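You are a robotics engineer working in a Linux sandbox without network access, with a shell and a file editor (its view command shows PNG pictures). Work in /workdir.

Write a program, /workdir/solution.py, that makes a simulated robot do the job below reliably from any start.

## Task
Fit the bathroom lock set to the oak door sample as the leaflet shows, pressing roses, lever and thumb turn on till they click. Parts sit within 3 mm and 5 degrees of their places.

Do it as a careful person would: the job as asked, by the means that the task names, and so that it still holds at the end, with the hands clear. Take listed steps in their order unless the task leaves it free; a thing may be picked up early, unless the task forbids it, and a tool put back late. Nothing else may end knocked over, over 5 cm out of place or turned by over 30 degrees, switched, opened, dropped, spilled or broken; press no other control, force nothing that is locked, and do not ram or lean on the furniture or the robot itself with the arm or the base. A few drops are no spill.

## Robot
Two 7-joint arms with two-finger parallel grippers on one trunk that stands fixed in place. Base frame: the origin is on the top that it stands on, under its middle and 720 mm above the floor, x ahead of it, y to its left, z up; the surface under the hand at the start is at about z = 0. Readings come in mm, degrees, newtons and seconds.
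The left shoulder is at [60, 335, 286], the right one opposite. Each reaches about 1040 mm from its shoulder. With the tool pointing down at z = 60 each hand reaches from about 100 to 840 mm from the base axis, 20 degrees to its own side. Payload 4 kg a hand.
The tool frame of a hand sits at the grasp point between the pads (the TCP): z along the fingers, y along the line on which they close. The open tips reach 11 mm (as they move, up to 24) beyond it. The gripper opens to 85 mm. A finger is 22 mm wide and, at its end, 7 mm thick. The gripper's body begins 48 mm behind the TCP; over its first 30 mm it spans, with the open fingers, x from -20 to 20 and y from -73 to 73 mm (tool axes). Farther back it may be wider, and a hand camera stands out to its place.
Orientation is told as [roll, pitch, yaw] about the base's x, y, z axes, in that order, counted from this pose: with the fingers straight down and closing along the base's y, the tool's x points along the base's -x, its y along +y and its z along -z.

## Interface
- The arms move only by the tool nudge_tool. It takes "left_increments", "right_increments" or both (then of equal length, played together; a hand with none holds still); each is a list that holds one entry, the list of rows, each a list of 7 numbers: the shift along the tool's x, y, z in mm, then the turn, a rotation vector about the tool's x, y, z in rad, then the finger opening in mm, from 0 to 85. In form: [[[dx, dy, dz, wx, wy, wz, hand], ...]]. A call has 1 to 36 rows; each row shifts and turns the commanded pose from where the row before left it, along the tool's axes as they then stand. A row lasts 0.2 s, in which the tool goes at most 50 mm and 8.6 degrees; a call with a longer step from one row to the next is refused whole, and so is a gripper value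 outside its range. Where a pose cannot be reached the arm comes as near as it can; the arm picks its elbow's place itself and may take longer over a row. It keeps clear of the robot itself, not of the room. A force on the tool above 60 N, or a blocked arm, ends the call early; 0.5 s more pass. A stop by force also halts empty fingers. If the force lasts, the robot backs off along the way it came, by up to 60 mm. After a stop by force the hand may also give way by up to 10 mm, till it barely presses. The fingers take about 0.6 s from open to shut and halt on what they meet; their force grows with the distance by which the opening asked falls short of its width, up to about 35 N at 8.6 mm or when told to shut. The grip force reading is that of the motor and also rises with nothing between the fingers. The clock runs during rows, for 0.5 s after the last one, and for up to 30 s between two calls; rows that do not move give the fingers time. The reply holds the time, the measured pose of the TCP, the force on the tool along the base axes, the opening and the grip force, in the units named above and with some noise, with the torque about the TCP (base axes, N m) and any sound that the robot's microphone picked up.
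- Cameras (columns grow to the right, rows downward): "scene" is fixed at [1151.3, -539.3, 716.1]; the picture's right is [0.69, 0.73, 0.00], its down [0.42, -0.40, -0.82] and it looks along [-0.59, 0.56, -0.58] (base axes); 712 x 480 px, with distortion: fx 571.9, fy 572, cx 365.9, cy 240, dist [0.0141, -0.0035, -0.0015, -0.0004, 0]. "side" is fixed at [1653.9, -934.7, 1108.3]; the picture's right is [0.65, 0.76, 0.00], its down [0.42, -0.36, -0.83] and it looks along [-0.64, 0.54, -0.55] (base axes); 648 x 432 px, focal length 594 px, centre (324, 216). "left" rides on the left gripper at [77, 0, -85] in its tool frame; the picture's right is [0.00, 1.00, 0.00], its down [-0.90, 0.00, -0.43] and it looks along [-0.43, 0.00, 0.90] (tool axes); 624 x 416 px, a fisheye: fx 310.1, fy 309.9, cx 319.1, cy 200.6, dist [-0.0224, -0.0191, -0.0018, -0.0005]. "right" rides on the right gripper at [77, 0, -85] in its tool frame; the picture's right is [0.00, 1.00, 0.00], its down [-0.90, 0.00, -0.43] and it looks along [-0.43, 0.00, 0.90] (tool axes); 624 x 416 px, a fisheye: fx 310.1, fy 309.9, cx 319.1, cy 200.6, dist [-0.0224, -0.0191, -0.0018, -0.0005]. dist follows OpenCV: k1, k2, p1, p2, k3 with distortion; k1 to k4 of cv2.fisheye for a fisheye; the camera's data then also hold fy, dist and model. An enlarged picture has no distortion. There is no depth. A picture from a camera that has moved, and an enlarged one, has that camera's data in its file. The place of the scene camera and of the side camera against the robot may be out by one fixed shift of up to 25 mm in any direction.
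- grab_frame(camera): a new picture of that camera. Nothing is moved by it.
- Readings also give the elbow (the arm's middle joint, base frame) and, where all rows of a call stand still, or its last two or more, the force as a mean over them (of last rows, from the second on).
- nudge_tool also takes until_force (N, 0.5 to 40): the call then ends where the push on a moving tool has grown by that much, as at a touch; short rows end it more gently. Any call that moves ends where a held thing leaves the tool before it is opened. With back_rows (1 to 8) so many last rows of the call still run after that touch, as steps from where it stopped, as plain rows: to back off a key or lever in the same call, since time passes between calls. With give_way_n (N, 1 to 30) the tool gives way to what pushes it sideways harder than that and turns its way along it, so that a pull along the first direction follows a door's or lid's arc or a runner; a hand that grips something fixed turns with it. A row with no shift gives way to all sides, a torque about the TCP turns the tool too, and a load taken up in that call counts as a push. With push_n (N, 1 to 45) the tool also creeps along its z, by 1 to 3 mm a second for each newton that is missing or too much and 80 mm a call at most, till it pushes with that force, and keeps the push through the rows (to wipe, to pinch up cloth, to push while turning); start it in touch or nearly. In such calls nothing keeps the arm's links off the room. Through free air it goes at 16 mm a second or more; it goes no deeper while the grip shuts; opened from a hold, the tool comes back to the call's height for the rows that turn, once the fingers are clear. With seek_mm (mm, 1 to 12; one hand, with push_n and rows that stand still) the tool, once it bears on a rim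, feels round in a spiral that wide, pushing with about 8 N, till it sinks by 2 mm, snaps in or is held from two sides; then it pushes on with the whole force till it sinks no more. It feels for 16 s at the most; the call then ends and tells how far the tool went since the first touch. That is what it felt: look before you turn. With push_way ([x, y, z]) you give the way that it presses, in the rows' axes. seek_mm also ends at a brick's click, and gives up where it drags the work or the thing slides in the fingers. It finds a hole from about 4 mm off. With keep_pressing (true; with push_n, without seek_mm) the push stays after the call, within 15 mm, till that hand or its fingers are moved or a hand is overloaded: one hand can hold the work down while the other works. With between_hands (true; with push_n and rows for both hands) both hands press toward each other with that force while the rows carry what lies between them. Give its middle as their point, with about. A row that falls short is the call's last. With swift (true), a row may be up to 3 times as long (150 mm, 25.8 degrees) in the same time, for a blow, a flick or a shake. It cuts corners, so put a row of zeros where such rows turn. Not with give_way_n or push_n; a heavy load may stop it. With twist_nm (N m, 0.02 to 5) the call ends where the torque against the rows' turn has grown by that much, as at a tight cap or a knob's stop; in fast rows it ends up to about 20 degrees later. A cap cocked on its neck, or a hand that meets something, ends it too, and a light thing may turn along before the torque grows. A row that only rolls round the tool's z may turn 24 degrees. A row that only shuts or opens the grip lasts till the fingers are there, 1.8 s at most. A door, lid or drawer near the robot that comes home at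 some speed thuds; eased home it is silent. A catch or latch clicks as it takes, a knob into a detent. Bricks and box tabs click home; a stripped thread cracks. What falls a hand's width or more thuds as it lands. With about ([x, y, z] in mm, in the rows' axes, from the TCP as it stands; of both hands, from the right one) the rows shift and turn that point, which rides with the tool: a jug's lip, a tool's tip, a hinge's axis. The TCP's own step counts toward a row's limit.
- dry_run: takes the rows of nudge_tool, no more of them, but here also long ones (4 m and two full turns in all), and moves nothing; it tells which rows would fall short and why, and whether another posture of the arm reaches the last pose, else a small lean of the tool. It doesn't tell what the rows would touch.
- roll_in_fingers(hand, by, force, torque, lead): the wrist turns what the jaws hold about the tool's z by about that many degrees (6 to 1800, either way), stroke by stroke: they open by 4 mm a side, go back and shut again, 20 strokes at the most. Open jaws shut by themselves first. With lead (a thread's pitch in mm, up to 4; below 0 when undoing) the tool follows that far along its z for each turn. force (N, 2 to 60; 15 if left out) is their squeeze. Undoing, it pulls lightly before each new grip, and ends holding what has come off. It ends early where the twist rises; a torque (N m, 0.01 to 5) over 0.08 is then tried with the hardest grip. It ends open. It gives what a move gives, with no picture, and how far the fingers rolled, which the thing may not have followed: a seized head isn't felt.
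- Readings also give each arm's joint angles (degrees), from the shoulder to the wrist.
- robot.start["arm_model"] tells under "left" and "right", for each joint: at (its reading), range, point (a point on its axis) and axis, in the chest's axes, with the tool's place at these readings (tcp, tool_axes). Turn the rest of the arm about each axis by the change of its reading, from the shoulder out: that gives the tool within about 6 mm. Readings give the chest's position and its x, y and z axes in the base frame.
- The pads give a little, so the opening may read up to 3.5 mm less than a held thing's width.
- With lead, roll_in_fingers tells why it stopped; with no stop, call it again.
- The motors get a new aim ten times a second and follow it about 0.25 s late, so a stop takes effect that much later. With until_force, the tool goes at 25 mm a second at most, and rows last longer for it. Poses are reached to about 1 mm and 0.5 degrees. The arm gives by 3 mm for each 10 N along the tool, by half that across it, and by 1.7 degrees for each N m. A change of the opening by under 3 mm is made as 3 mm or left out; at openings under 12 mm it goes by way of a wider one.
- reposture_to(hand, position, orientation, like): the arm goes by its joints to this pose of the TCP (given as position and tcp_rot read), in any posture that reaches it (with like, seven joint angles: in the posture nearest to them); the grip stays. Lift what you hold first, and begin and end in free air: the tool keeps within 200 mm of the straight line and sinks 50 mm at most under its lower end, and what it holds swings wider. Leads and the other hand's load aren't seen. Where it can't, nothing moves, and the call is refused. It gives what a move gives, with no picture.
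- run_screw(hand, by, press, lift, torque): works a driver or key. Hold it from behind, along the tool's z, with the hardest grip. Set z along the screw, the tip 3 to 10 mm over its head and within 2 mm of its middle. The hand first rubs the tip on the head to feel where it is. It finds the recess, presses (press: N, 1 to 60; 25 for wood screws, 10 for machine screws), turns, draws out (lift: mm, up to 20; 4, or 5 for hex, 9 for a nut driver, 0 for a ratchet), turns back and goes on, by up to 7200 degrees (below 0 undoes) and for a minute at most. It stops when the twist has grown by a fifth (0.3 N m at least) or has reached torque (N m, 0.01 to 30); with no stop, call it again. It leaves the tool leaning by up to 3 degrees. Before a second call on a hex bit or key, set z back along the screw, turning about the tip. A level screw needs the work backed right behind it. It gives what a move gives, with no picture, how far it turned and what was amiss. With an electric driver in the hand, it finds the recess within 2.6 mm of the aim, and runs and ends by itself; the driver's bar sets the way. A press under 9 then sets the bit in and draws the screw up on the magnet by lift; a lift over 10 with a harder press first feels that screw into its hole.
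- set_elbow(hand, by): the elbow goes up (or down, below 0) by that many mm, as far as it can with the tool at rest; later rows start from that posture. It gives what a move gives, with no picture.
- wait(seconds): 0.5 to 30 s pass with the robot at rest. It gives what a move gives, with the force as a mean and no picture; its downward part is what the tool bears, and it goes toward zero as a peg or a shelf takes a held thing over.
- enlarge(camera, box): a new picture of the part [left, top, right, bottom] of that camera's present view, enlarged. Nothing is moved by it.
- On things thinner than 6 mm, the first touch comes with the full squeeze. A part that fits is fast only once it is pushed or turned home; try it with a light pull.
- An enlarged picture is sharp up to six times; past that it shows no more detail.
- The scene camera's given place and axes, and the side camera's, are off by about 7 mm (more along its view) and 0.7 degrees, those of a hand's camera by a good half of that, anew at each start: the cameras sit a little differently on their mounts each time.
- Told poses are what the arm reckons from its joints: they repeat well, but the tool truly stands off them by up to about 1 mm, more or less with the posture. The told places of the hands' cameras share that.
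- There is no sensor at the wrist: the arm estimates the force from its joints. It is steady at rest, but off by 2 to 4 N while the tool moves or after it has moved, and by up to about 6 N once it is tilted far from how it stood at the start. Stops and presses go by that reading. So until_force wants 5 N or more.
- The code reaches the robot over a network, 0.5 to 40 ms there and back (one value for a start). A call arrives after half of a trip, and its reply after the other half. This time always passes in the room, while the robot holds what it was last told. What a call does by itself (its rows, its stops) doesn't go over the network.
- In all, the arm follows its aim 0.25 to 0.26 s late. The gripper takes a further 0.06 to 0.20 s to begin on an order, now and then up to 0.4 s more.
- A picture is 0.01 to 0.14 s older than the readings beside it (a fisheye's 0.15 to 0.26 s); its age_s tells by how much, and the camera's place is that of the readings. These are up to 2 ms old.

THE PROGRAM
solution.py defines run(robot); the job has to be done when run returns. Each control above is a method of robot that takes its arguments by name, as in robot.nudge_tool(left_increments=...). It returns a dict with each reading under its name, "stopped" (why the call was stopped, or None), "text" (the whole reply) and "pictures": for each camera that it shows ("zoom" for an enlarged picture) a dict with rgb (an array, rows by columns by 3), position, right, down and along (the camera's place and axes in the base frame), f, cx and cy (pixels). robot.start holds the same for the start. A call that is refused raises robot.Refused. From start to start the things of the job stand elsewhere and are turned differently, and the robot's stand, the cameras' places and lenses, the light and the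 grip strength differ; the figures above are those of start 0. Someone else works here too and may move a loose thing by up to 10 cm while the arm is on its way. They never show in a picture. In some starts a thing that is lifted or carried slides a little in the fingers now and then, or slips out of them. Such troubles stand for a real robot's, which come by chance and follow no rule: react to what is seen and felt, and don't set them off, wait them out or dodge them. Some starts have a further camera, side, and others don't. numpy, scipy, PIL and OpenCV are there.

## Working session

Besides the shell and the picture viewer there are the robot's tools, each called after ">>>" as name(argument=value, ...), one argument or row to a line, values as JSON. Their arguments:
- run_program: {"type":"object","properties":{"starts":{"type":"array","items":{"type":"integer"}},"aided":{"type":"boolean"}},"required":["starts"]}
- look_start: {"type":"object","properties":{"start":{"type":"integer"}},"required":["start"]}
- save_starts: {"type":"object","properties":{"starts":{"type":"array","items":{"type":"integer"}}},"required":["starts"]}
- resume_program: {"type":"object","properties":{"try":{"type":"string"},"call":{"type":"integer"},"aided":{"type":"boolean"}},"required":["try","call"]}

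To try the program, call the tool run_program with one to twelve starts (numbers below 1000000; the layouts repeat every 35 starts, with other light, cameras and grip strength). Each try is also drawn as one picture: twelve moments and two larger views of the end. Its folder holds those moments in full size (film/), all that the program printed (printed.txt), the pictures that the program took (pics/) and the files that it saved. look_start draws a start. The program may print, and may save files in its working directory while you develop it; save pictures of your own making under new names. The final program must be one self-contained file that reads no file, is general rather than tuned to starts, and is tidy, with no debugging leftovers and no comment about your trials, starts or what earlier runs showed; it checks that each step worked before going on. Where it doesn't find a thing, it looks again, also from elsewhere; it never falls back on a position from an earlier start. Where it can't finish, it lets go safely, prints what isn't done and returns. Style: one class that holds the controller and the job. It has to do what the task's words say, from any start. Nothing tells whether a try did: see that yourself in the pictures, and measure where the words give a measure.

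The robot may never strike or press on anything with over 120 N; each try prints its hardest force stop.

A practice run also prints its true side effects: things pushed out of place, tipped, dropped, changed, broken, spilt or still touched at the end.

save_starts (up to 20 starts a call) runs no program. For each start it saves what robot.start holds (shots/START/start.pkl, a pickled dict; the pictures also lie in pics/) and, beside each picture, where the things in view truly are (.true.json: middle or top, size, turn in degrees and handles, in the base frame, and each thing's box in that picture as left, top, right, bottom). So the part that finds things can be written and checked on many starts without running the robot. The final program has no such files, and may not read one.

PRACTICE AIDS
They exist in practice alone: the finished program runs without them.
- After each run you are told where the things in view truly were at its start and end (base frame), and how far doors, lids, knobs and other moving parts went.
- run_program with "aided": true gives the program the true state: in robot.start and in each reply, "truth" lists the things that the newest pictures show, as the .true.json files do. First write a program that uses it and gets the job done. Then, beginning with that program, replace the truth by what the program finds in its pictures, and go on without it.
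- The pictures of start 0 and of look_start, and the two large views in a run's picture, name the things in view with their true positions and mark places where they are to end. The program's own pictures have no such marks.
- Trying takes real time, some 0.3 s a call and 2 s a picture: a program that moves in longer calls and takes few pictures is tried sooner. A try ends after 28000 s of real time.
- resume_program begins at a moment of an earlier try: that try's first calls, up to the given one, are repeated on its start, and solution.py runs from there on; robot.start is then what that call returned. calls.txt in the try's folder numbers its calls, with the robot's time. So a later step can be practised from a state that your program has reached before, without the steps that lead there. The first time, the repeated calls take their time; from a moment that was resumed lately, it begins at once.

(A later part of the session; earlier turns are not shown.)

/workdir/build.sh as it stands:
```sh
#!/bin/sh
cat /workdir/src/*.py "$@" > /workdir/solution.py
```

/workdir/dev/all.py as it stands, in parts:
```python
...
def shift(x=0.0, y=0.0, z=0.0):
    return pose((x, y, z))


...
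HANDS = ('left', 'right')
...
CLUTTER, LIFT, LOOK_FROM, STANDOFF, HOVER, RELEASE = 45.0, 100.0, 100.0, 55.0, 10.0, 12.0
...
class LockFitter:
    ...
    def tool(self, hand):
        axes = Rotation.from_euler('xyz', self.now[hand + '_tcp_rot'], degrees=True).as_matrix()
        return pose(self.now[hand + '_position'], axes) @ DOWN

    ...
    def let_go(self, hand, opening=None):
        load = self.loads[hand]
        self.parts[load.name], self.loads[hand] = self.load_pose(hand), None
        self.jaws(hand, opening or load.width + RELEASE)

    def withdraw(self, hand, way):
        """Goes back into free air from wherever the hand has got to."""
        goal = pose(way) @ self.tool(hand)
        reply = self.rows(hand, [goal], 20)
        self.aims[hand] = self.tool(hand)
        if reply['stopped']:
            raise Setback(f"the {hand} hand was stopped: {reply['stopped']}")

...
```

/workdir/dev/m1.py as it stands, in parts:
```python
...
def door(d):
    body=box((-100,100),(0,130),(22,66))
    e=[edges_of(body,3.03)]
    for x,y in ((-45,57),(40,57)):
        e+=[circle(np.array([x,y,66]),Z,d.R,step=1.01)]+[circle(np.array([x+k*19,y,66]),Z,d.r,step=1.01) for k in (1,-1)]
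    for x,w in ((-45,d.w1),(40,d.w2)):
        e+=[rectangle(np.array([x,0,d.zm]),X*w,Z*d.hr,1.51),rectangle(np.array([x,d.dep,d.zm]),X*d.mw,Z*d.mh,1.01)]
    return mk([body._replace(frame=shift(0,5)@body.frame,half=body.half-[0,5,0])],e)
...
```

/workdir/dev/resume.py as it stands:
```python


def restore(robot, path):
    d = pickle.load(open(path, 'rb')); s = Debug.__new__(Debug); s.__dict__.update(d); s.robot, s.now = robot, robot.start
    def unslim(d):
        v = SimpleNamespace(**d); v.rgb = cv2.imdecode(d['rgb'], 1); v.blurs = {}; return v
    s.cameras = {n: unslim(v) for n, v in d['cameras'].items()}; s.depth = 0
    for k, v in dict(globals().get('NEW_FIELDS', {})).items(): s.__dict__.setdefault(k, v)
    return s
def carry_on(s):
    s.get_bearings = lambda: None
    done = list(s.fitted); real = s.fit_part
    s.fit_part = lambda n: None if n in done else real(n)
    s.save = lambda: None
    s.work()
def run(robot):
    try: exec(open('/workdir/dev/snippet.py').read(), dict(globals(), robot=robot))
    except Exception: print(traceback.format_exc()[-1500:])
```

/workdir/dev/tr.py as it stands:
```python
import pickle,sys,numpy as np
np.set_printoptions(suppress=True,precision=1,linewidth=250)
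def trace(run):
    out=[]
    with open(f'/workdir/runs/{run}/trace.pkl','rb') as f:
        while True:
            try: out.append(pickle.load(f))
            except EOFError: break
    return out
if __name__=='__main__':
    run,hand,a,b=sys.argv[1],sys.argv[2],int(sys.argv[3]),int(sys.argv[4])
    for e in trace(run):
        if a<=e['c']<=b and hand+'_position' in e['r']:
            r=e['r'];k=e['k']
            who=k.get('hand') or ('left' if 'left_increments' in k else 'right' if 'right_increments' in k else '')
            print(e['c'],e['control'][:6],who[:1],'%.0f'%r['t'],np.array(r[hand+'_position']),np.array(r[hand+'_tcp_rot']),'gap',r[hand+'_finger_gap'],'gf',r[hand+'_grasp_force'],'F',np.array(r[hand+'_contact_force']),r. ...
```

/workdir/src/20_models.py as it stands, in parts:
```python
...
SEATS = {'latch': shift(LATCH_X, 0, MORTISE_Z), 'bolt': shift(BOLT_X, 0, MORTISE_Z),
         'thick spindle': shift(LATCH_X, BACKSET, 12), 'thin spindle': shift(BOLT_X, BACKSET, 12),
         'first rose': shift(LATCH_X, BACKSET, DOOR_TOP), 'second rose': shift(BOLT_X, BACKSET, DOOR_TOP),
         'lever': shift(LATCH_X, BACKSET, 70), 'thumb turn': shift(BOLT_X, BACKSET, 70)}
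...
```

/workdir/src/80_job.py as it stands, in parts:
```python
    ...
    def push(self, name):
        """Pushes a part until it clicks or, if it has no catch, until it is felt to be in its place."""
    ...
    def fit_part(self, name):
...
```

```bash
cd /workdir; ls runs/032_start12/state4* runs/032_start5/state5*; cat > dev/snippet.py <<'E'
if robot.start['t'] < 1000:
    s=restore(robot,'/workdir/runs/032_start12/state416.pkl')
    s.loads={h:None for h in HANDS}; s.parts['lever']=shift(z=1.5)@s.door@SEATS['lever']; s.openings['right']=31; s.aims={h:s.tool(h) for h in HANDS}
    s.save=lambda:None; s.sounds.clear()
    try: s.push('lever')
    except Setback as e: print(e)
    print(s.sounds)
else:
    s=restore(robot,'/workdir/runs/032_start5/state526.pkl')
    s.save=lambda:None
    s.fit_part('lever')
    print(s.sounds)
E
./build.sh dev/debug.py dev/resume.py
```

```text
runs/032_start12/state402.pkl
runs/032_start12/state416.pkl
runs/032_start12/state469.pkl
runs/032_start12/state490.pkl
runs/032_start5/state512.pkl
runs/032_start5/state526.pkl
runs/032_start5/state551.pkl
runs/032_start5/state567.pkl
runs/032_start5/state583.pkl
```

>>> resume_program(
  try="032_start12",
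  call=441,
  aided=true,
)

```text
start 12: the program ran to its end; ended at 916 s after 12 calls; force stops 0; side effects: none; picture: runs/033_start12/film.png
truly, at the start (base frame, mm): tubular latch middle [326.0, -121.0, 11.0], turned 23.0 degrees; thick spindle middle [155.0, 115.0, 46.0], turned 0.0 degrees; tubular bolt middle [487.0, -43.0, 10.0], turned -155.0 degrees; thin spindle middle [155.0, 50.0, 42.0], turned 0.0 degrees; door rose middle [789.0, -28.0, 9.0], turned 120.0 degrees; door rose middle [579.0, -22.0, 9.0], turned 108.0 degrees; lever handle middle [688.0, 116.0, 24.0], turned -160.0 degrees; thumb turn middle [417.0, -5.0, 10.0], turned 30.0 degrees; step ladder middle [480.0, 650.0, 175.0], turned 90.0 degrees; lock set leaflet middle [828.0, 301.0, 133.0], turned 0.0 degrees
truly, at the end (base frame, mm): tubular latch middle [435.0, 81.0, 44.0], turned 0.0 degrees; thick spindle middle [435.0, 107.0, 52.0], turned -90.0 degrees; tubular bolt middle [520.0, 86.0, 44.0], turned 0.0 degrees; thin spindle middle [520.0, 107.0, 48.0], turned 90.0 degrees; door rose middle [435.0, 107.0, 66.0], turned 0.0 degrees; door rose middle [520.0, 107.0, 67.0], turned -180.0 degrees; lever handle middle [435.0, 159.0, 95.0], turned 0.0 degrees; thumb turn middle [417.0, -5.0, 10.0], turned 30.0 degrees; step ladder middle [480.0, 650.0, 175.0], turned 90.0 degrees
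the lever does not go home
[]
```

>>> resume_program(
  try="032_start5",
  call=526,
  aided=true,
)

```text
start 5: the program ran to its end; ended at 1137 s after 22 calls; force stops 0; side effects: none; picture: runs/034_start5/film.png
truly, at the start (base frame, mm): tubular latch middle [404.0, 269.0, 11.0], turned 110.0 degrees; thick spindle middle [315.0, 445.0, 46.0], turned -90.0 degrees; tubular bolt middle [372.0, 391.0, 13.0], turned -107.0 degrees; thin spindle middle [250.0, 445.0, 42.0], turned -90.0 degrees; door rose middle [267.0, -272.0, 9.0], turned 56.0 degrees; door rose middle [102.0, 72.0, 9.0], turned 45.0 degrees; lever handle middle [233.0, 155.0, 12.0], turned 5.0 degrees; thumb turn middle [405.0, 2.0, 10.0], turned 35.0 degrees; lock set leaflet middle [503.0, -256.0, 133.0], turned -88.0 degrees
truly, at the end (base frame, mm): tubular latch middle [281.0, 165.0, 44.0], turned -90.0 degrees; thick spindle middle [307.0, 165.0, 52.0], turned -90.0 degrees; tubular bolt middle [286.0, 80.0, 44.0], turned -90.0 degrees; thin spindle middle [307.0, 80.0, 48.0], turned 180.0 degrees; door rose middle [307.0, 80.0, 66.0], turned -91.0 degrees; door rose middle [307.0, 165.0, 66.0], turned -90.0 degrees; lever handle middle [359.0, 165.0, 95.0], turned -90.0 degrees; thumb turn middle [405.0, 2.0, 10.0], turned 35.0 degrees; lock set leaflet middle [503.0, -256.0, 133.0], turned -88.0 degrees
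['snap']
```

```bash
cd /workdir; cat runs/033_start12/log.txt | cut -c1-170; python3 dev/tr.py 033_start12 right 0 600; echo; cat runs/034_start5/log.txt | cut -c1-170
```

```text
 901 c422  feel right  7N short [-0.3 -0.8 -6.7] F [0.4 0.8 0.5]
 904 c423  feel right  20N short [  0.   -0.3 -15.7] F [0.2 0.1 0.7]
 907 c424  feel right  30N short [ -0.7  -0.6 -20.6] F [-0.1 -0.2  1.1]
 912 c425  feel right  40N short [ -0.7   0.5 -25.5] F [-1.  -0.7  3.4]
 914 c426  feel right  40N short [ -0.5   0.6 -29.6] F [-0.7 -1.   2. ]
 916 c428 !! push lever the lever does not go home
417 repost l 891 [435.4 114.9 178.2] [ -0.3   0.  -90.3] gap 31.3 gf 0.0 F [ 0.2  0.6 -0.7]  
418 repost l 894 [435.4 114.8 178. ] [ -0.3   0.  -90.3] gap 31.3 gf 0.2 F [ 0.3  0.7 -0.7]  
419 repost r 895 [434.4 102.4 215.8] [ -0.1   0.2 -89.7] gap 31.3 gf 0.1 F [ 0.6 -0.1 -1.1]  
420 nudge_ r 896 [434.5 102.3 215.8] [ -0.1   0.2 -90.2] gap 0.0 gf 33.4 F [ 0.5 -0.6 -1. ]  
421 nudge_ r 899 [434.1 102.9 160.3] [ -0.2   0.1 -90.2] gap 0.0 gf 33.4 F [ 0.8 -0.9 -0.9]  
422 nudge_ r 901 [434.7 103.4 144. ] [ -0.1   0.2 -90.2] gap 0.0 gf 32.9 F [0.4 0.8 0.5]  es on the row's line, as far along as the tool got
423 nudge_ r 904 [434.4 102.9 144. ] [  0.1   0.6 -90.2] gap 0.0 gf 33.3 F [0.2 0.1 0.7]  es on the row's line, as far along as the tool got
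424 nudge_ r 907 [435.1 103.2 143.9] [ -0.1   0.3 -90. ] gap 0.0 gf 32.9 F [-0.1 -0.2  1.1]  es on the row's line, as far along as the tool got
425 nudge_ r 912 [435.1 102.1 143.8] [  0.    0.7 -89.9] gap 0.0 gf 33.5 F [-1.  -0.7  3.4]  es on the row's line, as far along as the tool got
426 nudge_ r 914 [434.9 102.  143.9] [  0.3   0.2 -89.8] gap 0.0 gf 32.6 F [-0.7 -1.   2. ]  es on the row's line, as far along as the tool got
427 nudge_ r 915 [435.  102.4 150.8] [  0.3   0.3 -89.8] gap 0.0 gf 33.0 F [ 0.6 -0.2 -0.5]  
428 nudge_ r 916 [434.7 101.8 206.5] [  0.3   0.3 -89.8] gap 0.0 gf 33.2 F [0.9 0.4 0. ]  

1113 c534    check_load left  sup 75/172 111/265 change [ 0.5 -0.6  1.7 -0.   0.4 -0.4] gap 19.2 err [ 0.4 -1.   1.2] tilt 0/2 yaw -1
1121 c539    check_load left  sup 99/172 124/261 change [-0.3  0.4 -0.3  0.  -0.3 -0.4] gap 19.2 err [ 0.2 -0.2  0.9] tilt 0/2 yaw -1
1126 c540   align left lever v99-102 
1126 c540   spindle_top thick spindle  [-0.2 -0.1 80.1]
1128 c542   slide_in left  -1.11
1131 c544    feel left  7N short [-0.1 -0.  -3.3] F [-0.9 -0.5  2.9]
1131 c544   slide_in left  1.79
1132 c545   feel left  14N short [ -0.3  -0.2 -14.7] F [-1.4 -0.2  2.8]
1135 c546      > nudge_tool snap | w 8 (left hand): the force on the tool changed by as much as was asked
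1135 c546   feel left  26N short [  0.4   0.2 -19. ] F [-1.9  0.2  1. ]
1137 c548  insert left v99-102 
1137 c548 fit_part lever v99-102 
```

```bash
cd /workdir; cat > dev/snippet.py <<'E'
s=restore(robot,'/workdir/runs/032_start12/state416.pkl')
s.loads={h:None for h in HANDS}; s.parts['lever']=shift(z=1.5)@s.door@SEATS['lever']; s.openings['right']=31; s.aims={h:s.tool(h) for h in HANDS}
s.save=lambda:None; s.sounds.clear()
def show():
    r=robot.grab_frame(camera='scene');print([t for t in r['truth'] if 'lever' in t['name']])
print(s.now['right_position'],s.now.get('heard'));show()
E
./build.sh dev/debug.py dev/resume.py; sed -n 430,445p runs/033_start12/calls.txt
```

```text
430 869.9 s enlarge
431 871.0 s wait
432 871.0 s enlarge
433 877.2 s nudge_tool
434 878.0 s nudge_tool
435 879.1 s nudge_tool
436 879.9 s nudge_tool
437 881.5 s nudge_tool
438 883.7 s nudge_tool
439 886.9 s nudge_tool
440 888.0 s nudge_tool
441 889.1 s nudge_tool
442 890.9 s reposture_to
443 893.9 s reposture_to
444 894.9 s reposture_to
445 896.0 s nudge_tool
```

>>> resume_program(
  try="032_start12",
  call=441,
  aided=true,
)

```text
start 12: the program ran to its end; ended at 889 s after 1 calls; force stops 0; side effects: none; picture: runs/035_start12/film.png
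truly, at the start (base frame, mm): tubular latch middle [326.0, -121.0, 11.0], turned 23.0 degrees; thick spindle middle [155.0, 115.0, 46.0], turned 0.0 degrees; tubular bolt middle [487.0, -43.0, 10.0], turned -155.0 degrees; thin spindle middle [155.0, 50.0, 42.0], turned 0.0 degrees; door rose middle [789.0, -28.0, 9.0], turned 120.0 degrees; door rose middle [579.0, -22.0, 9.0], turned 108.0 degrees; lever handle middle [688.0, 116.0, 24.0], turned -160.0 degrees; thumb turn middle [417.0, -5.0, 10.0], turned 30.0 degrees; step ladder middle [480.0, 650.0, 175.0], turned 90.0 degrees; lock set leaflet middle [828.0, 301.0, 133.0], turned 0.0 degrees
truly, at the end (base frame, mm): tubular latch middle [435.0, 81.0, 44.0], turned 0.0 degrees; tubular bolt middle [520.0, 86.0, 44.0], turned 0.0 degrees; thin spindle middle [520.0, 107.0, 48.0], turned 90.0 degrees; door rose middle [435.0, 107.0, 66.0], turned 0.0 degrees; door rose middle [520.0, 107.0, 67.0], turned -180.0 degrees; lever handle middle [435.0, 159.0, 95.0], turned 0.0 degrees; thumb turn middle [417.0, -5.0, 10.0], turned 30.0 degrees; lock set leaflet middle [828.0, 301.0, 133.0], turned 0.0 degrees
[435.4, 114.7, 178.4] None
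[{'name': 'lever handle', 'centre': [435.0, 159.0, 95.0], 'size': [21.0, 126.0, 50.0], 'yaw': 0.0, 'tilt': 0, 'foot_top_z': [70.0, 121.0]}]
```

```bash
cd /workdir; cat > dev/snippet.py <<'E'
s=restore(robot,'/workdir/runs/032_start12/state416.pkl')
s.aims={h:s.tool(h) for h in HANDS}; s.openings['right']=0
s.save=lambda:None; s.sounds.clear()
def show():
    r=robot.grab_frame(camera='scene');print([(t['centre'],t['yaw'],t['tilt']) for t in r['truth'] if 'lever' in t['name']],s.sounds)
show()
s.let_go('right'); s.withdraw('right',STANDOFF*Z); s.parts['lever']=shift(z=1.5)@s.door@SEATS['lever']
show()
try: s.push('lever')
except Setback as e: print(e)
show()
E
./build.sh dev/debug.py dev/resume.py
```

```text
(no output)
```

>>> resume_program(
  try="032_start12",
  call=437,
  aided=true,
)

```text
start 12: the program ran to its end; ended at 904 s after 15 calls; force stops 0; side effects: none; picture: runs/036_start12/film.png
truly, at the start (base frame, mm): tubular latch middle [326.0, -121.0, 11.0], turned 23.0 degrees; thick spindle middle [155.0, 115.0, 46.0], turned 0.0 degrees; tubular bolt middle [487.0, -43.0, 10.0], turned -155.0 degrees; thin spindle middle [155.0, 50.0, 42.0], turned 0.0 degrees; door rose middle [789.0, -28.0, 9.0], turned 120.0 degrees; door rose middle [579.0, -22.0, 9.0], turned 108.0 degrees; lever handle middle [688.0, 116.0, 24.0], turned -160.0 degrees; thumb turn middle [417.0, -5.0, 10.0], turned 30.0 degrees; step ladder middle [480.0, 650.0, 175.0], turned 90.0 degrees; lock set leaflet middle [828.0, 301.0, 133.0], turned 0.0 degrees
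truly, at the end (base frame, mm): tubular latch middle [435.0, 81.0, 44.0], turned 0.0 degrees; thick spindle middle [435.0, 107.0, 52.0], turned -90.0 degrees; tubular bolt middle [520.0, 86.0, 44.0], turned 0.0 degrees; thin spindle middle [520.0, 107.0, 48.0], turned 90.0 degrees; door rose middle [435.0, 107.0, 66.0], turned 0.0 degrees; door rose middle [520.0, 107.0, 67.0], turned -180.0 degrees; lever handle middle [435.0, 159.0, 95.0], turned 0.0 degrees; thumb turn middle [417.0, -5.0, 10.0], turned 30.0 degrees; step ladder middle [480.0, 650.0, 175.0], turned 90.0 degrees
[([435.0, 160.0, 97.0], 0.0, 1)] []
[([435.0, 160.0, 93.0], 0.0, 4)] []
[([435.0, 159.0, 95.0], 0.0, 0)] ['snap']
```

```bash
cd /workdir; cat runs/036_start12/log.txt | cut -c1-150; ./build.sh dev/debug.py; python3 -m py_compile solution.py && echo ok; df -h . | tail -1; du -sh runs; nproc
```

```text
 896 c424  feel right  7N short [-0.9 -0.2 -8.2] F [1.1 0.2 0.5]
 898 c425  feel right  20N short [ -1.   -0.1 -17. ] F [0.6 0.5 3. ]
 902 c426     > nudge_tool snap | 15 (right hand): the force on the tool changed by as much as was asked
 902 c426  feel right  30N short [ -0.6  -0.4 -20.7] F [0.5 0.5 2.3]
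 904 c428 push lever  left -0.3
ok
/dev/vda        252G  5.0G   77G   7% /
3.4G	runs
2
```

>>> run_program(
  starts=[35,37,39,41,42,43,45,46,53,56,58,60],
  aided=false,
)

```text
start 35: the program ran to its end; ended at 872 s after 460 calls; force stops 0; side effects: none; picture: runs/037_start35/film.png
truly, at the start (base frame, mm): tubular latch middle [304.0, -29.0, 11.0], turned 103.0 degrees; thick spindle middle [105.0, 115.0, 46.0], turned 0.0 degrees; tubular bolt middle [168.0, -47.0, 10.0], turned 21.0 degrees; thin spindle middle [105.0, 50.0, 42.0], turned 0.0 degrees; door rose middle [780.0, -72.0, 9.0], turned 76.0 degrees; door rose middle [635.0, 165.0, 10.0], turned -174.0 degrees; lever handle middle [724.0, 96.0, 24.0], turned 8.0 degrees; thumb turn middle [488.0, -36.0, 10.0], turned 153.0 degrees; step ladder middle [430.0, 650.0, 175.0], turned 90.0 degrees
truly, at the end (base frame, mm): tubular latch middle [385.0, 81.0, 44.0], turned 0.0 degrees; thick spindle middle [385.0, 107.0, 52.0], turned 0.0 degrees; tubular bolt middle [470.0, 86.0, 44.0], turned 0.0 degrees; thin spindle middle [470.0, 107.0, 48.0], turned -90.0 degrees; door rose middle [385.0, 107.0, 66.0], turned 179.0 degrees; door rose middle [470.0, 107.0, 66.0], turned -180.0 degrees; lever handle middle [385.0, 159.0, 95.0], turned 0.0 degrees; thumb turn middle [470.0, 107.0, 87.0], turned -180.0 degrees; step ladder middle [430.0, 650.0, 175.0], turned 90.0 degrees
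The lock set is fitted.

start 37: the program ran to its end; ended at 876 s after 455 calls; force stops 0; side effects: none; picture: runs/037_start37/film.png
truly, at the start (base frame, mm): tubular latch middle [291.0, -149.0, 11.0], turned 27.0 degrees; thick spindle middle [155.0, 115.0, 46.0], turned 0.0 degrees; tubular bolt middle [311.0, 96.0, 20.0], turned 94.0 degrees; thin spindle middle [155.0, 50.0, 42.0], turned 0.0 degrees; door rose middle [541.0, 23.0, 9.0], turned -160.0 degrees; door rose middle [583.0, -162.0, 9.0], turned -67.0 degrees; lever handle middle [901.0, 42.0, 10.0], turned 73.0 degrees; thumb turn middle [617.0, -57.0, 10.0], turned -161.0 degrees; step ladder middle [480.0, 650.0, 175.0], turned 90.0 degrees; lock set leaflet middle [837.0, 301.0, 133.0], turned 5.0 degrees
truly, at the end (base frame, mm): tubular latch middle [435.0, 81.0, 44.0], turned 0.0 degrees; thick spindle middle [435.0, 107.0, 52.0], turned 0.0 degrees; tubular bolt middle [520.0, 86.0, 44.0], turned 0.0 degrees; thin spindle middle [520.0, 107.0, 48.0], turned 90.0 degrees; door rose middle [520.0, 107.0, 66.0], turned 179.0 degrees; door rose middle [435.0, 107.0, 66.0], turned 0.0 degrees; lever handle middle [435.0, 159.0, 95.0], turned 0.0 degrees; thumb turn middle [520.0, 107.0, 87.0], turned -180.0 degrees; step ladder middle [480.0, 650.0, 175.0], turned 90.0 degrees
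The lock set is fitted.

start 39: the program ran to its end; ended at 896 s after 452 calls; force stops 0; side effects: none; picture: runs/037_start39/film.png
truly, at the start (base frame, mm): tubular latch middle [551.0, -27.0, 11.0], turned 128.0 degrees; thick spindle middle [155.0, 115.0, 46.0], turned 0.0 degrees; tubular bolt middle [416.0, -46.0, 10.0], turned 7.0 degrees; thin spindle middle [155.0, 50.0, 42.0], turned 0.0 degrees; door rose middle [675.0, 35.0, 14.0], turned 0.0 degrees; door rose middle [718.0, -113.0, 9.0], turned -101.0 degrees; lever handle middle [833.0, 32.0, 21.0], turned -11.0 degrees; thumb turn middle [689.0, 103.0, 24.0], turned -70.0 degrees; lock set leaflet middle [779.0, 279.0, 133.0], turned -6.0 degrees
truly, at the end (base frame, mm): tubular latch middle [435.0, 81.0, 44.0], turned 0.0 degrees; thick spindle middle [435.0, 107.0, 52.0], turned -90.0 degrees; tubular bolt middle [520.0, 85.0, 44.0], turned 0.0 degrees; thin spindle middle [520.0, 107.0, 48.0], turned 90.0 degrees; door rose middle [520.0, 107.0, 66.0], turned 0.0 degrees; door rose middle [435.0, 107.0, 66.0], turned 0.0 degrees; lever handle middle [435.0, 159.0, 95.0], turned 0.0 degrees; thumb turn middle [520.0, 107.0, 87.0], turned -180.0 degrees; step ladder middle [480.0, 650.0, 175.0], turned 90.0 degrees
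The lock set is fitted.

start 41: the program ran to its end; ended at 917 s after 466 calls; force stops 0; side effects: none; picture: runs/037_start41/film.png
truly, at the start (base frame, mm): tubular latch middle [251.0, -41.0, 11.0], turned -48.0 degrees; thick spindle middle [105.0, 115.0, 46.0], turned 0.0 degrees; tubular bolt middle [270.0, 146.0, 14.0], turned 15.0 degrees; thin spindle middle [105.0, 50.0, 42.0], turned 0.0 degrees; door rose middle [364.0, 210.0, 9.0], turned -20.0 degrees; door rose middle [637.0, -129.0, 9.0], turned 2.0 degrees; lever handle middle [671.0, 44.0, 24.0], turned -106.0 degrees; thumb turn middle [495.0, -45.0, 10.0], turned -21.0 degrees; step ladder middle [430.0, 650.0, 175.0], turned 90.0 degrees; lock set leaflet middle [755.0, 285.0, 133.0], turned -2.0 degrees
truly, at the end (base frame, mm): tubular latch middle [385.0, 81.0, 44.0], turned 0.0 degrees; thick spindle middle [385.0, 107.0, 52.0], turned 0.0 degrees; tubular bolt middle [470.0, 86.0, 44.0], turned 0.0 degrees; thin spindle middle [470.0, 107.0, 48.0], turned -90.0 degrees; door rose middle [470.0, 107.0, 66.0], turned 0.0 degrees; door rose middle [385.0, 107.0, 66.0], turned 0.0 degrees; lever handle middle [385.0, 159.0, 95.0], turned 0.0 degrees; thumb turn middle [470.0, 107.0, 87.0], turned -180.0 degrees; step ladder middle [430.0, 650.0, 175.0], turned 90.0 degrees
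The lock set is fitted.

start 42: the program ran to its end; ended at 940 s after 466 calls; force stops 0; side effects: none; picture: runs/037_start42/film.png
truly, at the start (base frame, mm): tubular latch middle [303.0, 62.0, 22.0], turned 105.0 degrees; thick spindle middle [155.0, 115.0, 46.0], turned 0.0 degrees; tubular bolt middle [167.0, 171.0, 13.0], turned -82.0 degrees; thin spindle middle [155.0, 50.0, 42.0], turned 0.0 degrees; door rose middle [494.0, -12.0, 9.0], turned -103.0 degrees; door rose middle [423.0, -117.0, 9.0], turned -140.0 degrees; lever handle middle [849.0, 142.0, 17.0], turned 59.0 degrees; thumb turn middle [689.0, -66.0, 10.0], turned -87.0 degrees; step ladder middle [480.0, 650.0, 175.0], turned 90.0 degrees; lock set leaflet middle [850.0, 314.0, 133.0], turned 0.0 degrees
truly, at the end (base frame, mm): tubular latch middle [435.0, 81.0, 44.0], turned 0.0 degrees; thick spindle middle [435.0, 107.0, 52.0], turned -90.0 degrees; tubular bolt middle [520.0, 86.0, 44.0], turned 0.0 degrees; thin spindle middle [520.0, 107.0, 48.0], turned 90.0 degrees; door rose middle [435.0, 107.0, 66.0], turned 0.0 degrees; door rose middle [520.0, 107.0, 66.0], turned -180.0 degrees; lever handle middle [435.0, 159.0, 95.0], turned 0.0 degrees; thumb turn middle [520.0, 107.0, 87.0], turned 0.0 degrees
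The lock set is fitted.

start 43: the program ran to its end; ended at 1002 s after 504 calls; force stops 0; side effects: none; picture: runs/037_start43/film.png
truly, at the start (base frame, mm): tubular latch middle [357.0, -54.0, 11.0], turned -92.0 degrees; thick spindle middle [155.0, 115.0, 46.0], turned 0.0 degrees; tubular bolt middle [282.0, 286.0, 10.0], turned 93.0 degrees; thin spindle middle [155.0, 50.0, 42.0], turned 0.0 degrees; door rose middle [500.0, -36.0, 9.0], turned 81.0 degrees; door rose middle [680.0, -138.0, 9.0], turned 110.0 degrees; lever handle middle [847.0, 61.0, 14.0], turned -12.0 degrees; thumb turn middle [663.0, 46.0, 24.0], turned -160.0 degrees
truly, at the end (base frame, mm): tubular latch middle [435.0, 81.0, 44.0], turned 0.0 degrees; thick spindle middle [435.0, 107.0, 52.0], turned 0.0 degrees; tubular bolt middle [520.0, 86.0, 44.0], turned 0.0 degrees; thin spindle middle [520.0, 107.0, 48.0], turned 90.0 degrees; door rose middle [520.0, 107.0, 66.0], turned 0.0 degrees; door rose middle [435.0, 107.0, 66.0], turned 180.0 degrees; lever handle middle [435.0, 159.0, 95.0], turned 0.0 degrees; thumb turn middle [520.0, 107.0, 87.0], turned -179.0 degrees; step ladder middle [480.0, 650.0, 175.0], turned 90.0 degrees
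latch: the latch has slipped out of the fingers
first rose: it is no longer where it was
first rose: the first rose has slipped out of the fingers
The lock set is fitted.

start 45: the program ran to its end; ended at 936 s after 473 calls; force stops 0; side effects: none; picture: runs/037_start45/film.png
truly, at the start (base frame, mm): tubular latch middle [551.0, -64.0, 11.0], turned -75.0 degrees; thick spindle middle [155.0, 115.0, 46.0], turned 0.0 degrees; tubular bolt middle [298.0, 210.0, 10.0], turned 92.0 degrees; thin spindle middle [155.0, 50.0, 42.0], turned 0.0 degrees; door rose middle [653.0, -112.0, 9.0], turned 174.0 degrees; door rose middle [436.0, -36.0, 9.0], turned -46.0 degrees; lever handle middle [829.0, -92.0, 10.0], turned -78.0 degrees; thumb turn middle [739.0, 96.0, 24.0], turned 118.0 degrees; step ladder middle [480.0, 650.0, 175.0], turned 90.0 degrees
truly, at the end (base frame, mm): tubular latch middle [435.0, 81.0, 44.0], turned 0.0 degrees; thick spindle middle [435.0, 107.0, 52.0], turned -90.0 degrees; tubular bolt middle [520.0, 86.0, 44.0], turned 0.0 degrees; thin spindle middle [520.0, 107.0, 48.0], turned 90.0 degrees; door rose middle [520.0, 107.0, 66.0], turned 180.0 degrees; door rose middle [435.0, 107.0, 66.0], turned 0.0 degrees; lever handle middle [435.0, 159.0, 95.0], turned 0.0 degrees; thumb turn middle [520.0, 107.0, 87.0], turned -180.0 degrees; step ladder middle [480.0, 650.0, 175.0], turned 90.0 degrees
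The lock set is fitted.

start 46: the program ran to its end; ended at 1079 s after 558 calls; force stops 0; side effects: none; picture: runs/037_start46/film.png
truly, at the start (base frame, mm): tubular latch middle [434.0, -48.0, 11.0], turned 153.0 degrees; thick spindle middle [155.0, 115.0, 46.0], turned 0.0 degrees; tubular bolt middle [426.0, 217.0, 10.0], turned 62.0 degrees; thin spindle middle [155.0, 50.0, 42.0], turned 0.0 degrees; door rose middle [608.0, 32.0, 9.0], turned 106.0 degrees; door rose middle [674.0, -93.0, 9.0], turned 143.0 degrees; lever handle middle [812.0, 133.0, 24.0], turned 87.0 degrees; thumb turn middle [856.0, 17.0, 10.0], turned 45.0 degrees; step ladder middle [480.0, 650.0, 175.0], turned 90.0 degrees
truly, at the end (base frame, mm): tubular latch middle [435.0, 81.0, 44.0], turned 0.0 degrees; thick spindle middle [435.0, 107.0, 52.0], turned -90.0 degrees; tubular bolt middle [520.0, 85.0, 44.0], turned 0.0 degrees; thin spindle middle [520.0, 107.0, 48.0], turned 90.0 degrees; door rose middle [520.0, 107.0, 66.0], turned 180.0 degrees; door rose middle [435.0, 107.0, 66.0], turned -180.0 degrees; lever handle middle [435.0, 159.0, 95.0], turned 0.0 degrees; thumb turn middle [520.0, 107.0, 87.0], turned -180.0 degrees; step ladder middle [480.0, 650.0, 175.0], turned 90.0 degrees
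first rose: the first rose has slipped out of the fingers
first rose: it stops 5 mm short
second rose: it has shifted in the fingers
thumb turn: the fingers did not get it
The lock set is fitted.

start 53: the program ran to its end; ended at 1415 s after 715 calls; force stops 0; side effects: none; picture: runs/037_start53/film.png
truly, at the start (base frame, mm): tubular latch middle [405.0, 240.0, 11.0], turned 98.0 degrees; thick spindle middle [155.0, 115.0, 46.0], turned 0.0 degrees; tubular bolt middle [261.0, 38.0, 16.0], turned 36.0 degrees; thin spindle middle [155.0, 50.0, 42.0], turned 0.0 degrees; door rose middle [515.0, -113.0, 9.0], turned 114.0 degrees; door rose middle [846.0, 9.0, 10.0], turned 79.0 degrees; lever handle middle [901.0, 103.0, 11.0], turned 70.0 degrees; thumb turn middle [694.0, 112.0, 24.0], turned 65.0 degrees; lock set leaflet middle [787.0, 304.0, 133.0], turned -3.0 degrees; step ladder middle [480.0, 650.0, 175.0], turned 90.0 degrees
truly, at the end (base frame, mm): tubular latch middle [435.0, 81.0, 44.0], turned 0.0 degrees; thick spindle middle [435.0, 107.0, 52.0], turned 180.0 degrees; tubular bolt middle [520.0, 86.0, 44.0], turned 0.0 degrees; thin spindle middle [520.0, 107.0, 48.0], turned 0.0 degrees; door rose middle [435.0, 107.0, 66.0], turned 0.0 degrees; door rose middle [520.0, 107.0, 66.0], turned 0.0 degrees; lever handle middle [435.0, 159.0, 95.0], turned 0.0 degrees; thumb turn middle [520.0, 107.0, 87.0], turned 0.0 degrees; step ladder middle [480.0, 650.0, 175.0], turned 90.0 degrees
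bolt: the bolt has slipped out of the fingers
thick spindle: the thick spindle has slipped out of the fingers
second rose: the second rose has slipped out of the fingers
second rose: the second rose has slipped out of the fingers
thumb turn: the thumb turn has slipped out of the fingers
thumb turn: the thumb turn has slipped out of the fingers
The lock set is fitted.

start 56: the program ran to its end; ended at 1121 s after 567 calls; force stops 0; side effects: none; picture: runs/037_start56/film.png
truly, at the start (base frame, mm): tubular latch middle [444.0, -70.0, 11.0], turned 175.0 degrees; thick spindle middle [155.0, 115.0, 46.0], turned 0.0 degrees; tubular bolt middle [254.0, 170.0, 13.0], turned 147.0 degrees; thin spindle middle [155.0, 50.0, 42.0], turned 0.0 degrees; door rose middle [630.0, 51.0, 12.0], turned -90.0 degrees; door rose middle [533.0, -141.0, 9.0], turned -11.0 degrees; lever handle middle [789.0, 32.0, 24.0], turned 128.0 degrees; thumb turn middle [683.0, 128.0, 24.0], turned 159.0 degrees
truly, at the end (base frame, mm): tubular latch middle [435.0, 81.0, 44.0], turned 0.0 degrees; thick spindle middle [435.0, 107.0, 52.0], turned -90.0 degrees; tubular bolt middle [520.0, 85.0, 44.0], turned 1.0 degrees; thin spindle middle [520.0, 107.0, 48.0], turned 91.0 degrees; door rose middle [520.0, 107.0, 66.0], turned -180.0 degrees; door rose middle [435.0, 107.0, 66.0], turned 180.0 degrees; lever handle middle [435.0, 159.0, 95.0], turned 0.0 degrees; thumb turn middle [520.0, 107.0, 87.0], turned -180.0 degrees; step ladder middle [480.0, 650.0, 175.0], turned 90.0 degrees
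thin spindle: the thin spindle does not go home
thin spindle: the thin spindle does not go home
thin spindle: the thin spindle does not go home
thin spindle: the thin spindle does not go home
thin spindle: the thin spindle does not go home
second rose: the second rose has slipped out of the fingers
The lock set is fitted.

start 58: the program ran to its end; ended at 1224 s after 593 calls; force stops 0; side effects: none; picture: runs/037_start58/film.png
truly, at the start (base frame, mm): tubular latch middle [405.0, 277.0, 11.0], turned 29.0 degrees; thick spindle middle [155.0, 115.0, 46.0], turned 0.0 degrees; tubular bolt middle [261.0, 209.0, 10.0], turned -126.0 degrees; thin spindle middle [155.0, 50.0, 42.0], turned 0.0 degrees; door rose middle [492.0, -106.0, 9.0], turned -136.0 degrees; door rose middle [884.0, -18.0, 9.0], turned 115.0 degrees; lever handle middle [785.0, 216.0, 23.0], turned 90.0 degrees; thumb turn middle [497.0, 22.0, 10.0], turned -88.0 degrees; step ladder middle [480.0, 650.0, 175.0], turned 90.0 degrees; lock set leaflet middle [850.0, 314.0, 133.0], turned 0.0 degrees
truly, at the end (base frame, mm): tubular latch middle [435.0, 81.0, 44.0], turned 0.0 degrees; thick spindle middle [435.0, 107.0, 52.0], turned -90.0 degrees; tubular bolt middle [520.0, 85.0, 44.0], turned 0.0 degrees; thin spindle middle [520.0, 107.0, 48.0], turned 90.0 degrees; door rose middle [435.0, 107.0, 66.0], turned 0.0 degrees; door rose middle [520.0, 107.0, 66.0], turned 179.0 degrees; lever handle middle [435.0, 159.0, 95.0], turned 0.0 degrees; thumb turn middle [520.0, 107.0, 87.0], turned -180.0 degrees; step ladder middle [480.0, 650.0, 175.0], turned 90.0 degrees
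second rose: the second rose has slipped out of the fingers
lever: the lever has slipped out of the fingers
lever: the fingers cannot get at it
The lock set is fitted.

start 60: the program ran to its end; ended at 1038 s after 505 calls; force stops 0; side effects: none; picture: runs/037_start60/film.png
truly, at the start (base frame, mm): tubular latch middle [232.0, 263.0, 11.0], turned -37.0 degrees; thick spindle middle [155.0, 115.0, 46.0], turned 0.0 degrees; tubular bolt middle [226.0, 158.0, 13.0], turned 60.0 degrees; thin spindle middle [155.0, 50.0, 42.0], turned 0.0 degrees; door rose middle [651.0, -135.0, 9.0], turned 81.0 degrees; door rose middle [896.0, 44.0, 9.0], turned -8.0 degrees; lever handle middle [738.0, 162.0, 20.0], turned 90.0 degrees; thumb turn middle [764.0, 55.0, 24.0], turned -15.0 degrees; step ladder middle [480.0, 650.0, 175.0], turned 90.0 degrees; lock set leaflet middle [832.0, 310.0, 133.0], turned -1.0 degrees
truly, at the end (base frame, mm): tubular latch middle [435.0, 81.0, 44.0], turned 0.0 degrees; thick spindle middle [435.0, 107.0, 52.0], turned -90.0 degrees; tubular bolt middle [520.0, 85.0, 44.0], turned 0.0 degrees; thin spindle middle [520.0, 107.0, 48.0], turned 90.0 degrees; door rose middle [435.0, 107.0, 66.0], turned 0.0 degrees; door rose middle [520.0, 107.0, 66.0], turned 180.0 degrees; lever handle middle [435.0, 159.0, 95.0], turned 0.0 degrees; thumb turn middle [520.0, 107.0, 87.0], turned -179.0 degrees; step ladder middle [480.0, 650.0, 175.0], turned 90.0 degrees
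second rose: it has shifted in the fingers
The lock set is fitted.
```

```bash
cd /workdir; rm -rf src_022; cp -r src src_037; grep -v 'REFUSED' runs/037_start56/log.txt | cut -c1-150 | sed -n '/fit_part thick/,/fit_part thin/p'
```

```text
 374 c190 fit_part thick spindle v30-36 
 385 c197  locate thin spindle v37-38 sc0.00  
 385 c197  plan_pick thin spindle  left cost 0.4 lean 0 w6 open 24 fits True
 394 c204   grip left thin spindle  gap 6.0
 396 c205  pick thin spindle v39-39 m0.40
 407 c212    check_load left  sup 86/183 94/210 change [ 0.7 -0.8 -1.2 -0.1 -1.   0. ] gap 6.0 
 414 c217    check_load left  sup 87/184 97/209 change [ 0.3 -0.1  0.3 -0.  -0.   0. ] gap 6.0 
 418 c218   align left thin spindle v40-43 
 422 c219   slide_in left  0.16
 424 c221  insert left v40-43 
 439 c226   feel left  7N short [-0.3  7.9  0.3] F [ 1.3 -0.6 -1.2]
 441 c227   feel left  10N short [-0.1 11.9  0.1] F [ 1.1 -0.7 -1. ]
 444 c228   feel left  18N short [ 0.6 16.1  0.2] F [ 0.  -1.1 -2.3]
 446 c230  push bolt  left 1.1
 455 c236  !! push thin spindle the thin spindle does not go home
 468 c243   in_seat thin spindle  shown 0.45
 468 c243  examine thin spindle v44-45  [0.5 0.6 0.7] 
 479 c247   feel left  7N short [-0.4  0.2 -4.8] F [-0.9 -0.7  0.9]
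 481 c248   feel left  12N short [-0.7  1.  -9.9] F [-0.6  0.1 -1.5]
 483 c250  !! push thin spindle the thin spindle does not go home
 496 c257   in_seat thin spindle  shown 0.46
 496 c257  examine thin spindle v46-47  [0.5 0.5 0.8] 
 508 c261   feel left  7N short [-0.9  0.2 -4.9] F [ 0.6 -0.4 -1.1]
 509 c262   feel left  12N short [-1.   0.2 -9.9] F [ 0.2  1.6 -1.7]
 511 c264  !! push thin spindle the thin spindle does not go home
 524 c271   in_seat thin spindle  shown 0.45
 524 c271  examine thin spindle v48-49  [0.6 0.5 0.5] 
 524 c271  plan_pick thin spindle  left cost 0.3 lean 0 w6 open 24 fits True
 536 c278   grip left thin spindle  gap 6.0
 538 c279  pick thin spindle v50-50 m0.27
 548 c287    check_load left  sup 94/185 122/216 change [-0.6 -0.5 -0.1 -0.  -1.   0. ] gap 6.0 
 555 c292    check_load left  sup 85/185 99/215 change [ 0.3 -0.2  0.2  0.2  0.3  0.1] gap 6.0 
 559 c293   align left thin spindle v51-54 
 563 c294   slide_in left  0.37
 565 c296  insert left v51-54 
 578 c302   feel left  7N short [ 0.   7.8 -0.5] F [ 0.6 -0.7 -2.4]
 580 c303   feel left  10N short [ 0.2 11.8 -0.4] F [ 0.  -1.2 -2.2]
 582 c304   feel left  18N short [ 0.4 15.8 -0.3] F [ 0.3 -1.7 -2.5]
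 584 c306  push bolt  left 0.8
 592 c310   feel left  7N short [-0.1 -0.4 -4.7] F [0.5 1.1 0.6]
 594 c311   feel left  12N short [-1.2  0.1 -9.9] F [ 0.8  0.5 -2.1]
 596 c313  !! push thin spindle the thin spindle does not go home
 609 c320   in_seat thin spindle  shown 0.46
 609 c320  examine thin spindle v55-56  [0.7 0.2 1.2] 
 621 c326  !! push thin spindle the thin spindle does not go home
 634 c333   in_seat thin spindle  shown 0.44
 634 c333  examine thin spindle v57-58  [0.5 0.3 1.5] 
 647 c339  push thin spindle  left -1.9
 647 c339 fit_part thin spindle v37-58 
```

```bash
cd /workdir; export OMP_NUM_THREADS=1 OPENBLAS_NUM_THREADS=1; sed -n 4p runs/037_start56/log.txt; python3 dev/tr.py 037_start56 left 232 236 | cut -c1-120; python3 dev/tr.py 037_start56 left 246 250| cut -c1-120;  python3 dev/tr.py 037_start56 left 322 326| cut -c1-120; grep 'push thick' runs/037_start56/log.txt; for n in 'latch' 'bolt' 'thick spindle' 'thin spindle' 'first rose' 'thumb turn'; do echo "$n: $(grep -h "  push $n  left" runs/03[0127]_start*/log.txt | awk '{print $NF}' | sort -n | tr '\n' ' ')"; done; grep -h get_bearings runs/03[0127]_start*/log.txt | sed 's/.*door \[//; s/\].*//' | awk '{print $3}' | sort -n | tr '\n' ' '
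```

```text
  95 c54 get_bearings  v0-15 door [478.9  50.9   1. ] -0.3 scene False leaflet True
232 nudge_ l 448 [518.8 107.6 179.9] [ 0.   0.1 89.5] gap 0.0 gf 34.0 F [ 0.5  0.6 -0.9]  
233 nudge_ l 451 [518.9 107.1 124.8] [ 0.   0.1 89.5] gap 0.0 gf 34.1 F [ 0.5  0.1 -0.6]  
234 nudge_ l 453 [519.8 107.3 107.1] [-0.1  0.2 89.5] gap 0.0 gf 33.2 F [-1.2 -0.3  5.5]  
235 nudge_ l 454 [519.6 107.9 115.1] [ 0.   0.1 89.5] gap 0.0 gf 34.3 F [ 0.3  0.6 -1.1]  
236 nudge_ l 455 [519.9 107.7 170.7] [ 0.   0.1 89.5] gap 0.0 gf 34.4 F [-0.3  0.  -1.8]  
246 nudge_ l 477 [519.7 107.4 125.4] [-0.2 -0.3 89.6] gap 0.0 gf 34.9 F [-1.8  0.7 -0.4]  
247 nudge_ l 479 [519.6 107.2 107.2] [-0.3 -0.3 89.7] gap 0.0 gf 33.2 F [-0.9 -0.7  0.9]  es on the row's line, as far a
248 nudge_ l 481 [519.9 106.4 107.3] [-0.3 -0.3 89.7] gap 0.0 gf 33.0 F [-0.6  0.1 -1.5]  es on the row's line, as far a
249 nudge_ l 482 [520.3 106.5 114.6] [-0.3 -0.3 89.7] gap 0.0 gf 34.4 F [ 0.9 -0.2 -1.8]  
250 nudge_ l 483 [519.6 106.8 169.7] [-0.3 -0.3 89.7] gap 0.0 gf 34.6 F [ 1.   0.6 -2.5]  
322 nudge_ l 615 [519.  107.1 179.9] [-0.1 -0.4 89.6] gap 0.0 gf 34.4 F [ 0.6  0.5 -1. ]  
323 nudge_ l 618 [519.  107.4 124.9] [-0.1 -0.4 89.6] gap 0.0 gf 34.7 F [-0.3 -0.9 -1. ]  
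324 nudge_ l 620 [519.8 106.9 107. ] [-0.3 -0.3 89.6] gap 0.0 gf 33.4 F [1.  0.8 5.2]  
325 nudge_ l 620 [519.8 107.  115.3] [-0.1 -0.3 89.6] gap 0.0 gf 34.5 F [ 0.3 -0.3 -2.2]  
326 nudge_ l 621 [519.8 107.  170. ] [-0.1 -0.3 89.6] gap 0.0 gf 34.4 F [-0.7  1.  -1.4]  
 374 c190  push thick spindle  left -0.9
latch: -1.1 -1.0 -0.8 -0.7 -0.6 -0.6 -0.5 -0.5 -0.5 -0.5 -0.5 -0.4 -0.4 -0.4 -0.4 -0.4 -0.4 -0.4 -0.3 -0.3 -0.3 -0.3 -0.3 -0.2 -0.2 -0.2 -0.2 -0.2 -0.2 -0.2 -0.1 -0.1 -0.1 -0.1 -0.1 -0.1 -0.0 -0.0 0.0 0.0 0.0 0.0 0.0 0.1 0.1 0.1 0.1 0.1 0.2 0.2 0.2 0.2 0.2 0.2 0.2 0.2 0.2 0.3 0.3 0.3 0.4 0.4 0.4 0.4 0.4 0.4 0.4 0.4 0.5 0.5 0.5 0.5 0.5 0.5 0.6 0.6 0.6 0.6 0.7 0.8 0.8 0.9 1.1 
bolt: -0.9 -0.8 -0.6 -0.5 -0.4 -0.4 -0.4 -0.4 -0.4 -0.4 -0.4 -0.3 -0.3 -0.3 -0.3 -0.3 -0.2 -0.2 -0.2 -0.2 -0.2 -0.2 -0.1 -0.1 -0.1 -0.0 -0.0 -0.0 -0.0 -0.0 0.0 0.0 0.0 0.0 0.0 0.1 0.1 0.1 0.1 0.1 0.1 0.1 0.1 0.2 0.2 0.2 0.2 0.2 0.2 0.3 0.3 0.3 0.3 0.3 0.3 0.3 0.3 0.3 0.4 0.4 0.4 0.4 0.4 0.4 0.5 0.5 0.5 0.5 0.5 0.5 0.6 0.6 0.6 0.6 0.6 0.6 0.7 0.7 0.8 0.8 0.8 1.0 1.1 1.2 
thick spindle: -1.5 -1.2 -1.2 -1.1 -1.1 -1.0 -1.0 -1.0 -1.0 -0.9 -0.9 -0.8 -0.7 -0.7 -0.7 -0.6 -0.6 -0.6 -0.5 -0.5 -0.5 -0.4 -0.4 -0.3 -0.3 -0.3 -0.2 -0.2 -0.2 -0.2 -0.2 -0.1 -0.0 -0.0 0.0 0.1 0.1 0.2 0.3 0.5 0.5 
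thin spindle: -1.9 -1.6 -1.3 -1.3 -1.3 -1.2 -1.2 -1.2 -1.2 -1.1 -1.0 -1.0 -1.0 -1.0 -0.9 -0.8 -0.7 -0.7 -0.6 -0.6 -0.6 -0.6 -0.6 -0.5 -0.5 -0.5 -0.4 -0.4 -0.3 -0.3 -0.3 -0.1 -0.1 -0.0 0.0 0.1 0.1 0.2 0.3 0.4 0.9 
first rose: -0.7 -0.6 -0.5 -0.5 -0.4 -0.3 -0.2 -0.2 -0.2 -0.1 -0.0 -0.0 0.0 0.0 0.0 0.1 0.1 0.1 0.1 0.2 0.2 0.3 0.4 0.5 0.6 0.8 0.8 0.8 0.9 0.9 
thumb turn: -1.1 -0.9 -0.9 -0.8 -0.7 -0.5 -0.4 -0.4 -0.4 -0.3 -0.3 -0.2 -0.0 0.1 0.2 0.3 0.5 0.5 0.8 
-0.9 -0.6 -0.6 -0.5 -0.5 -0.4 -0.3 -0.3 -0.1 -0.1 -0. -0. 0. 0.1 0.1 0.1 0.1 0.1 0.1 0.2 0.2 0.2 0.2 0.3 0.3 0.3 0.3 0.3 0.3 0.3 0.4 0.4 0.5 0.5 0.5 0.6 0.6 0.6 0.7 0.7 0.9 1. 
```

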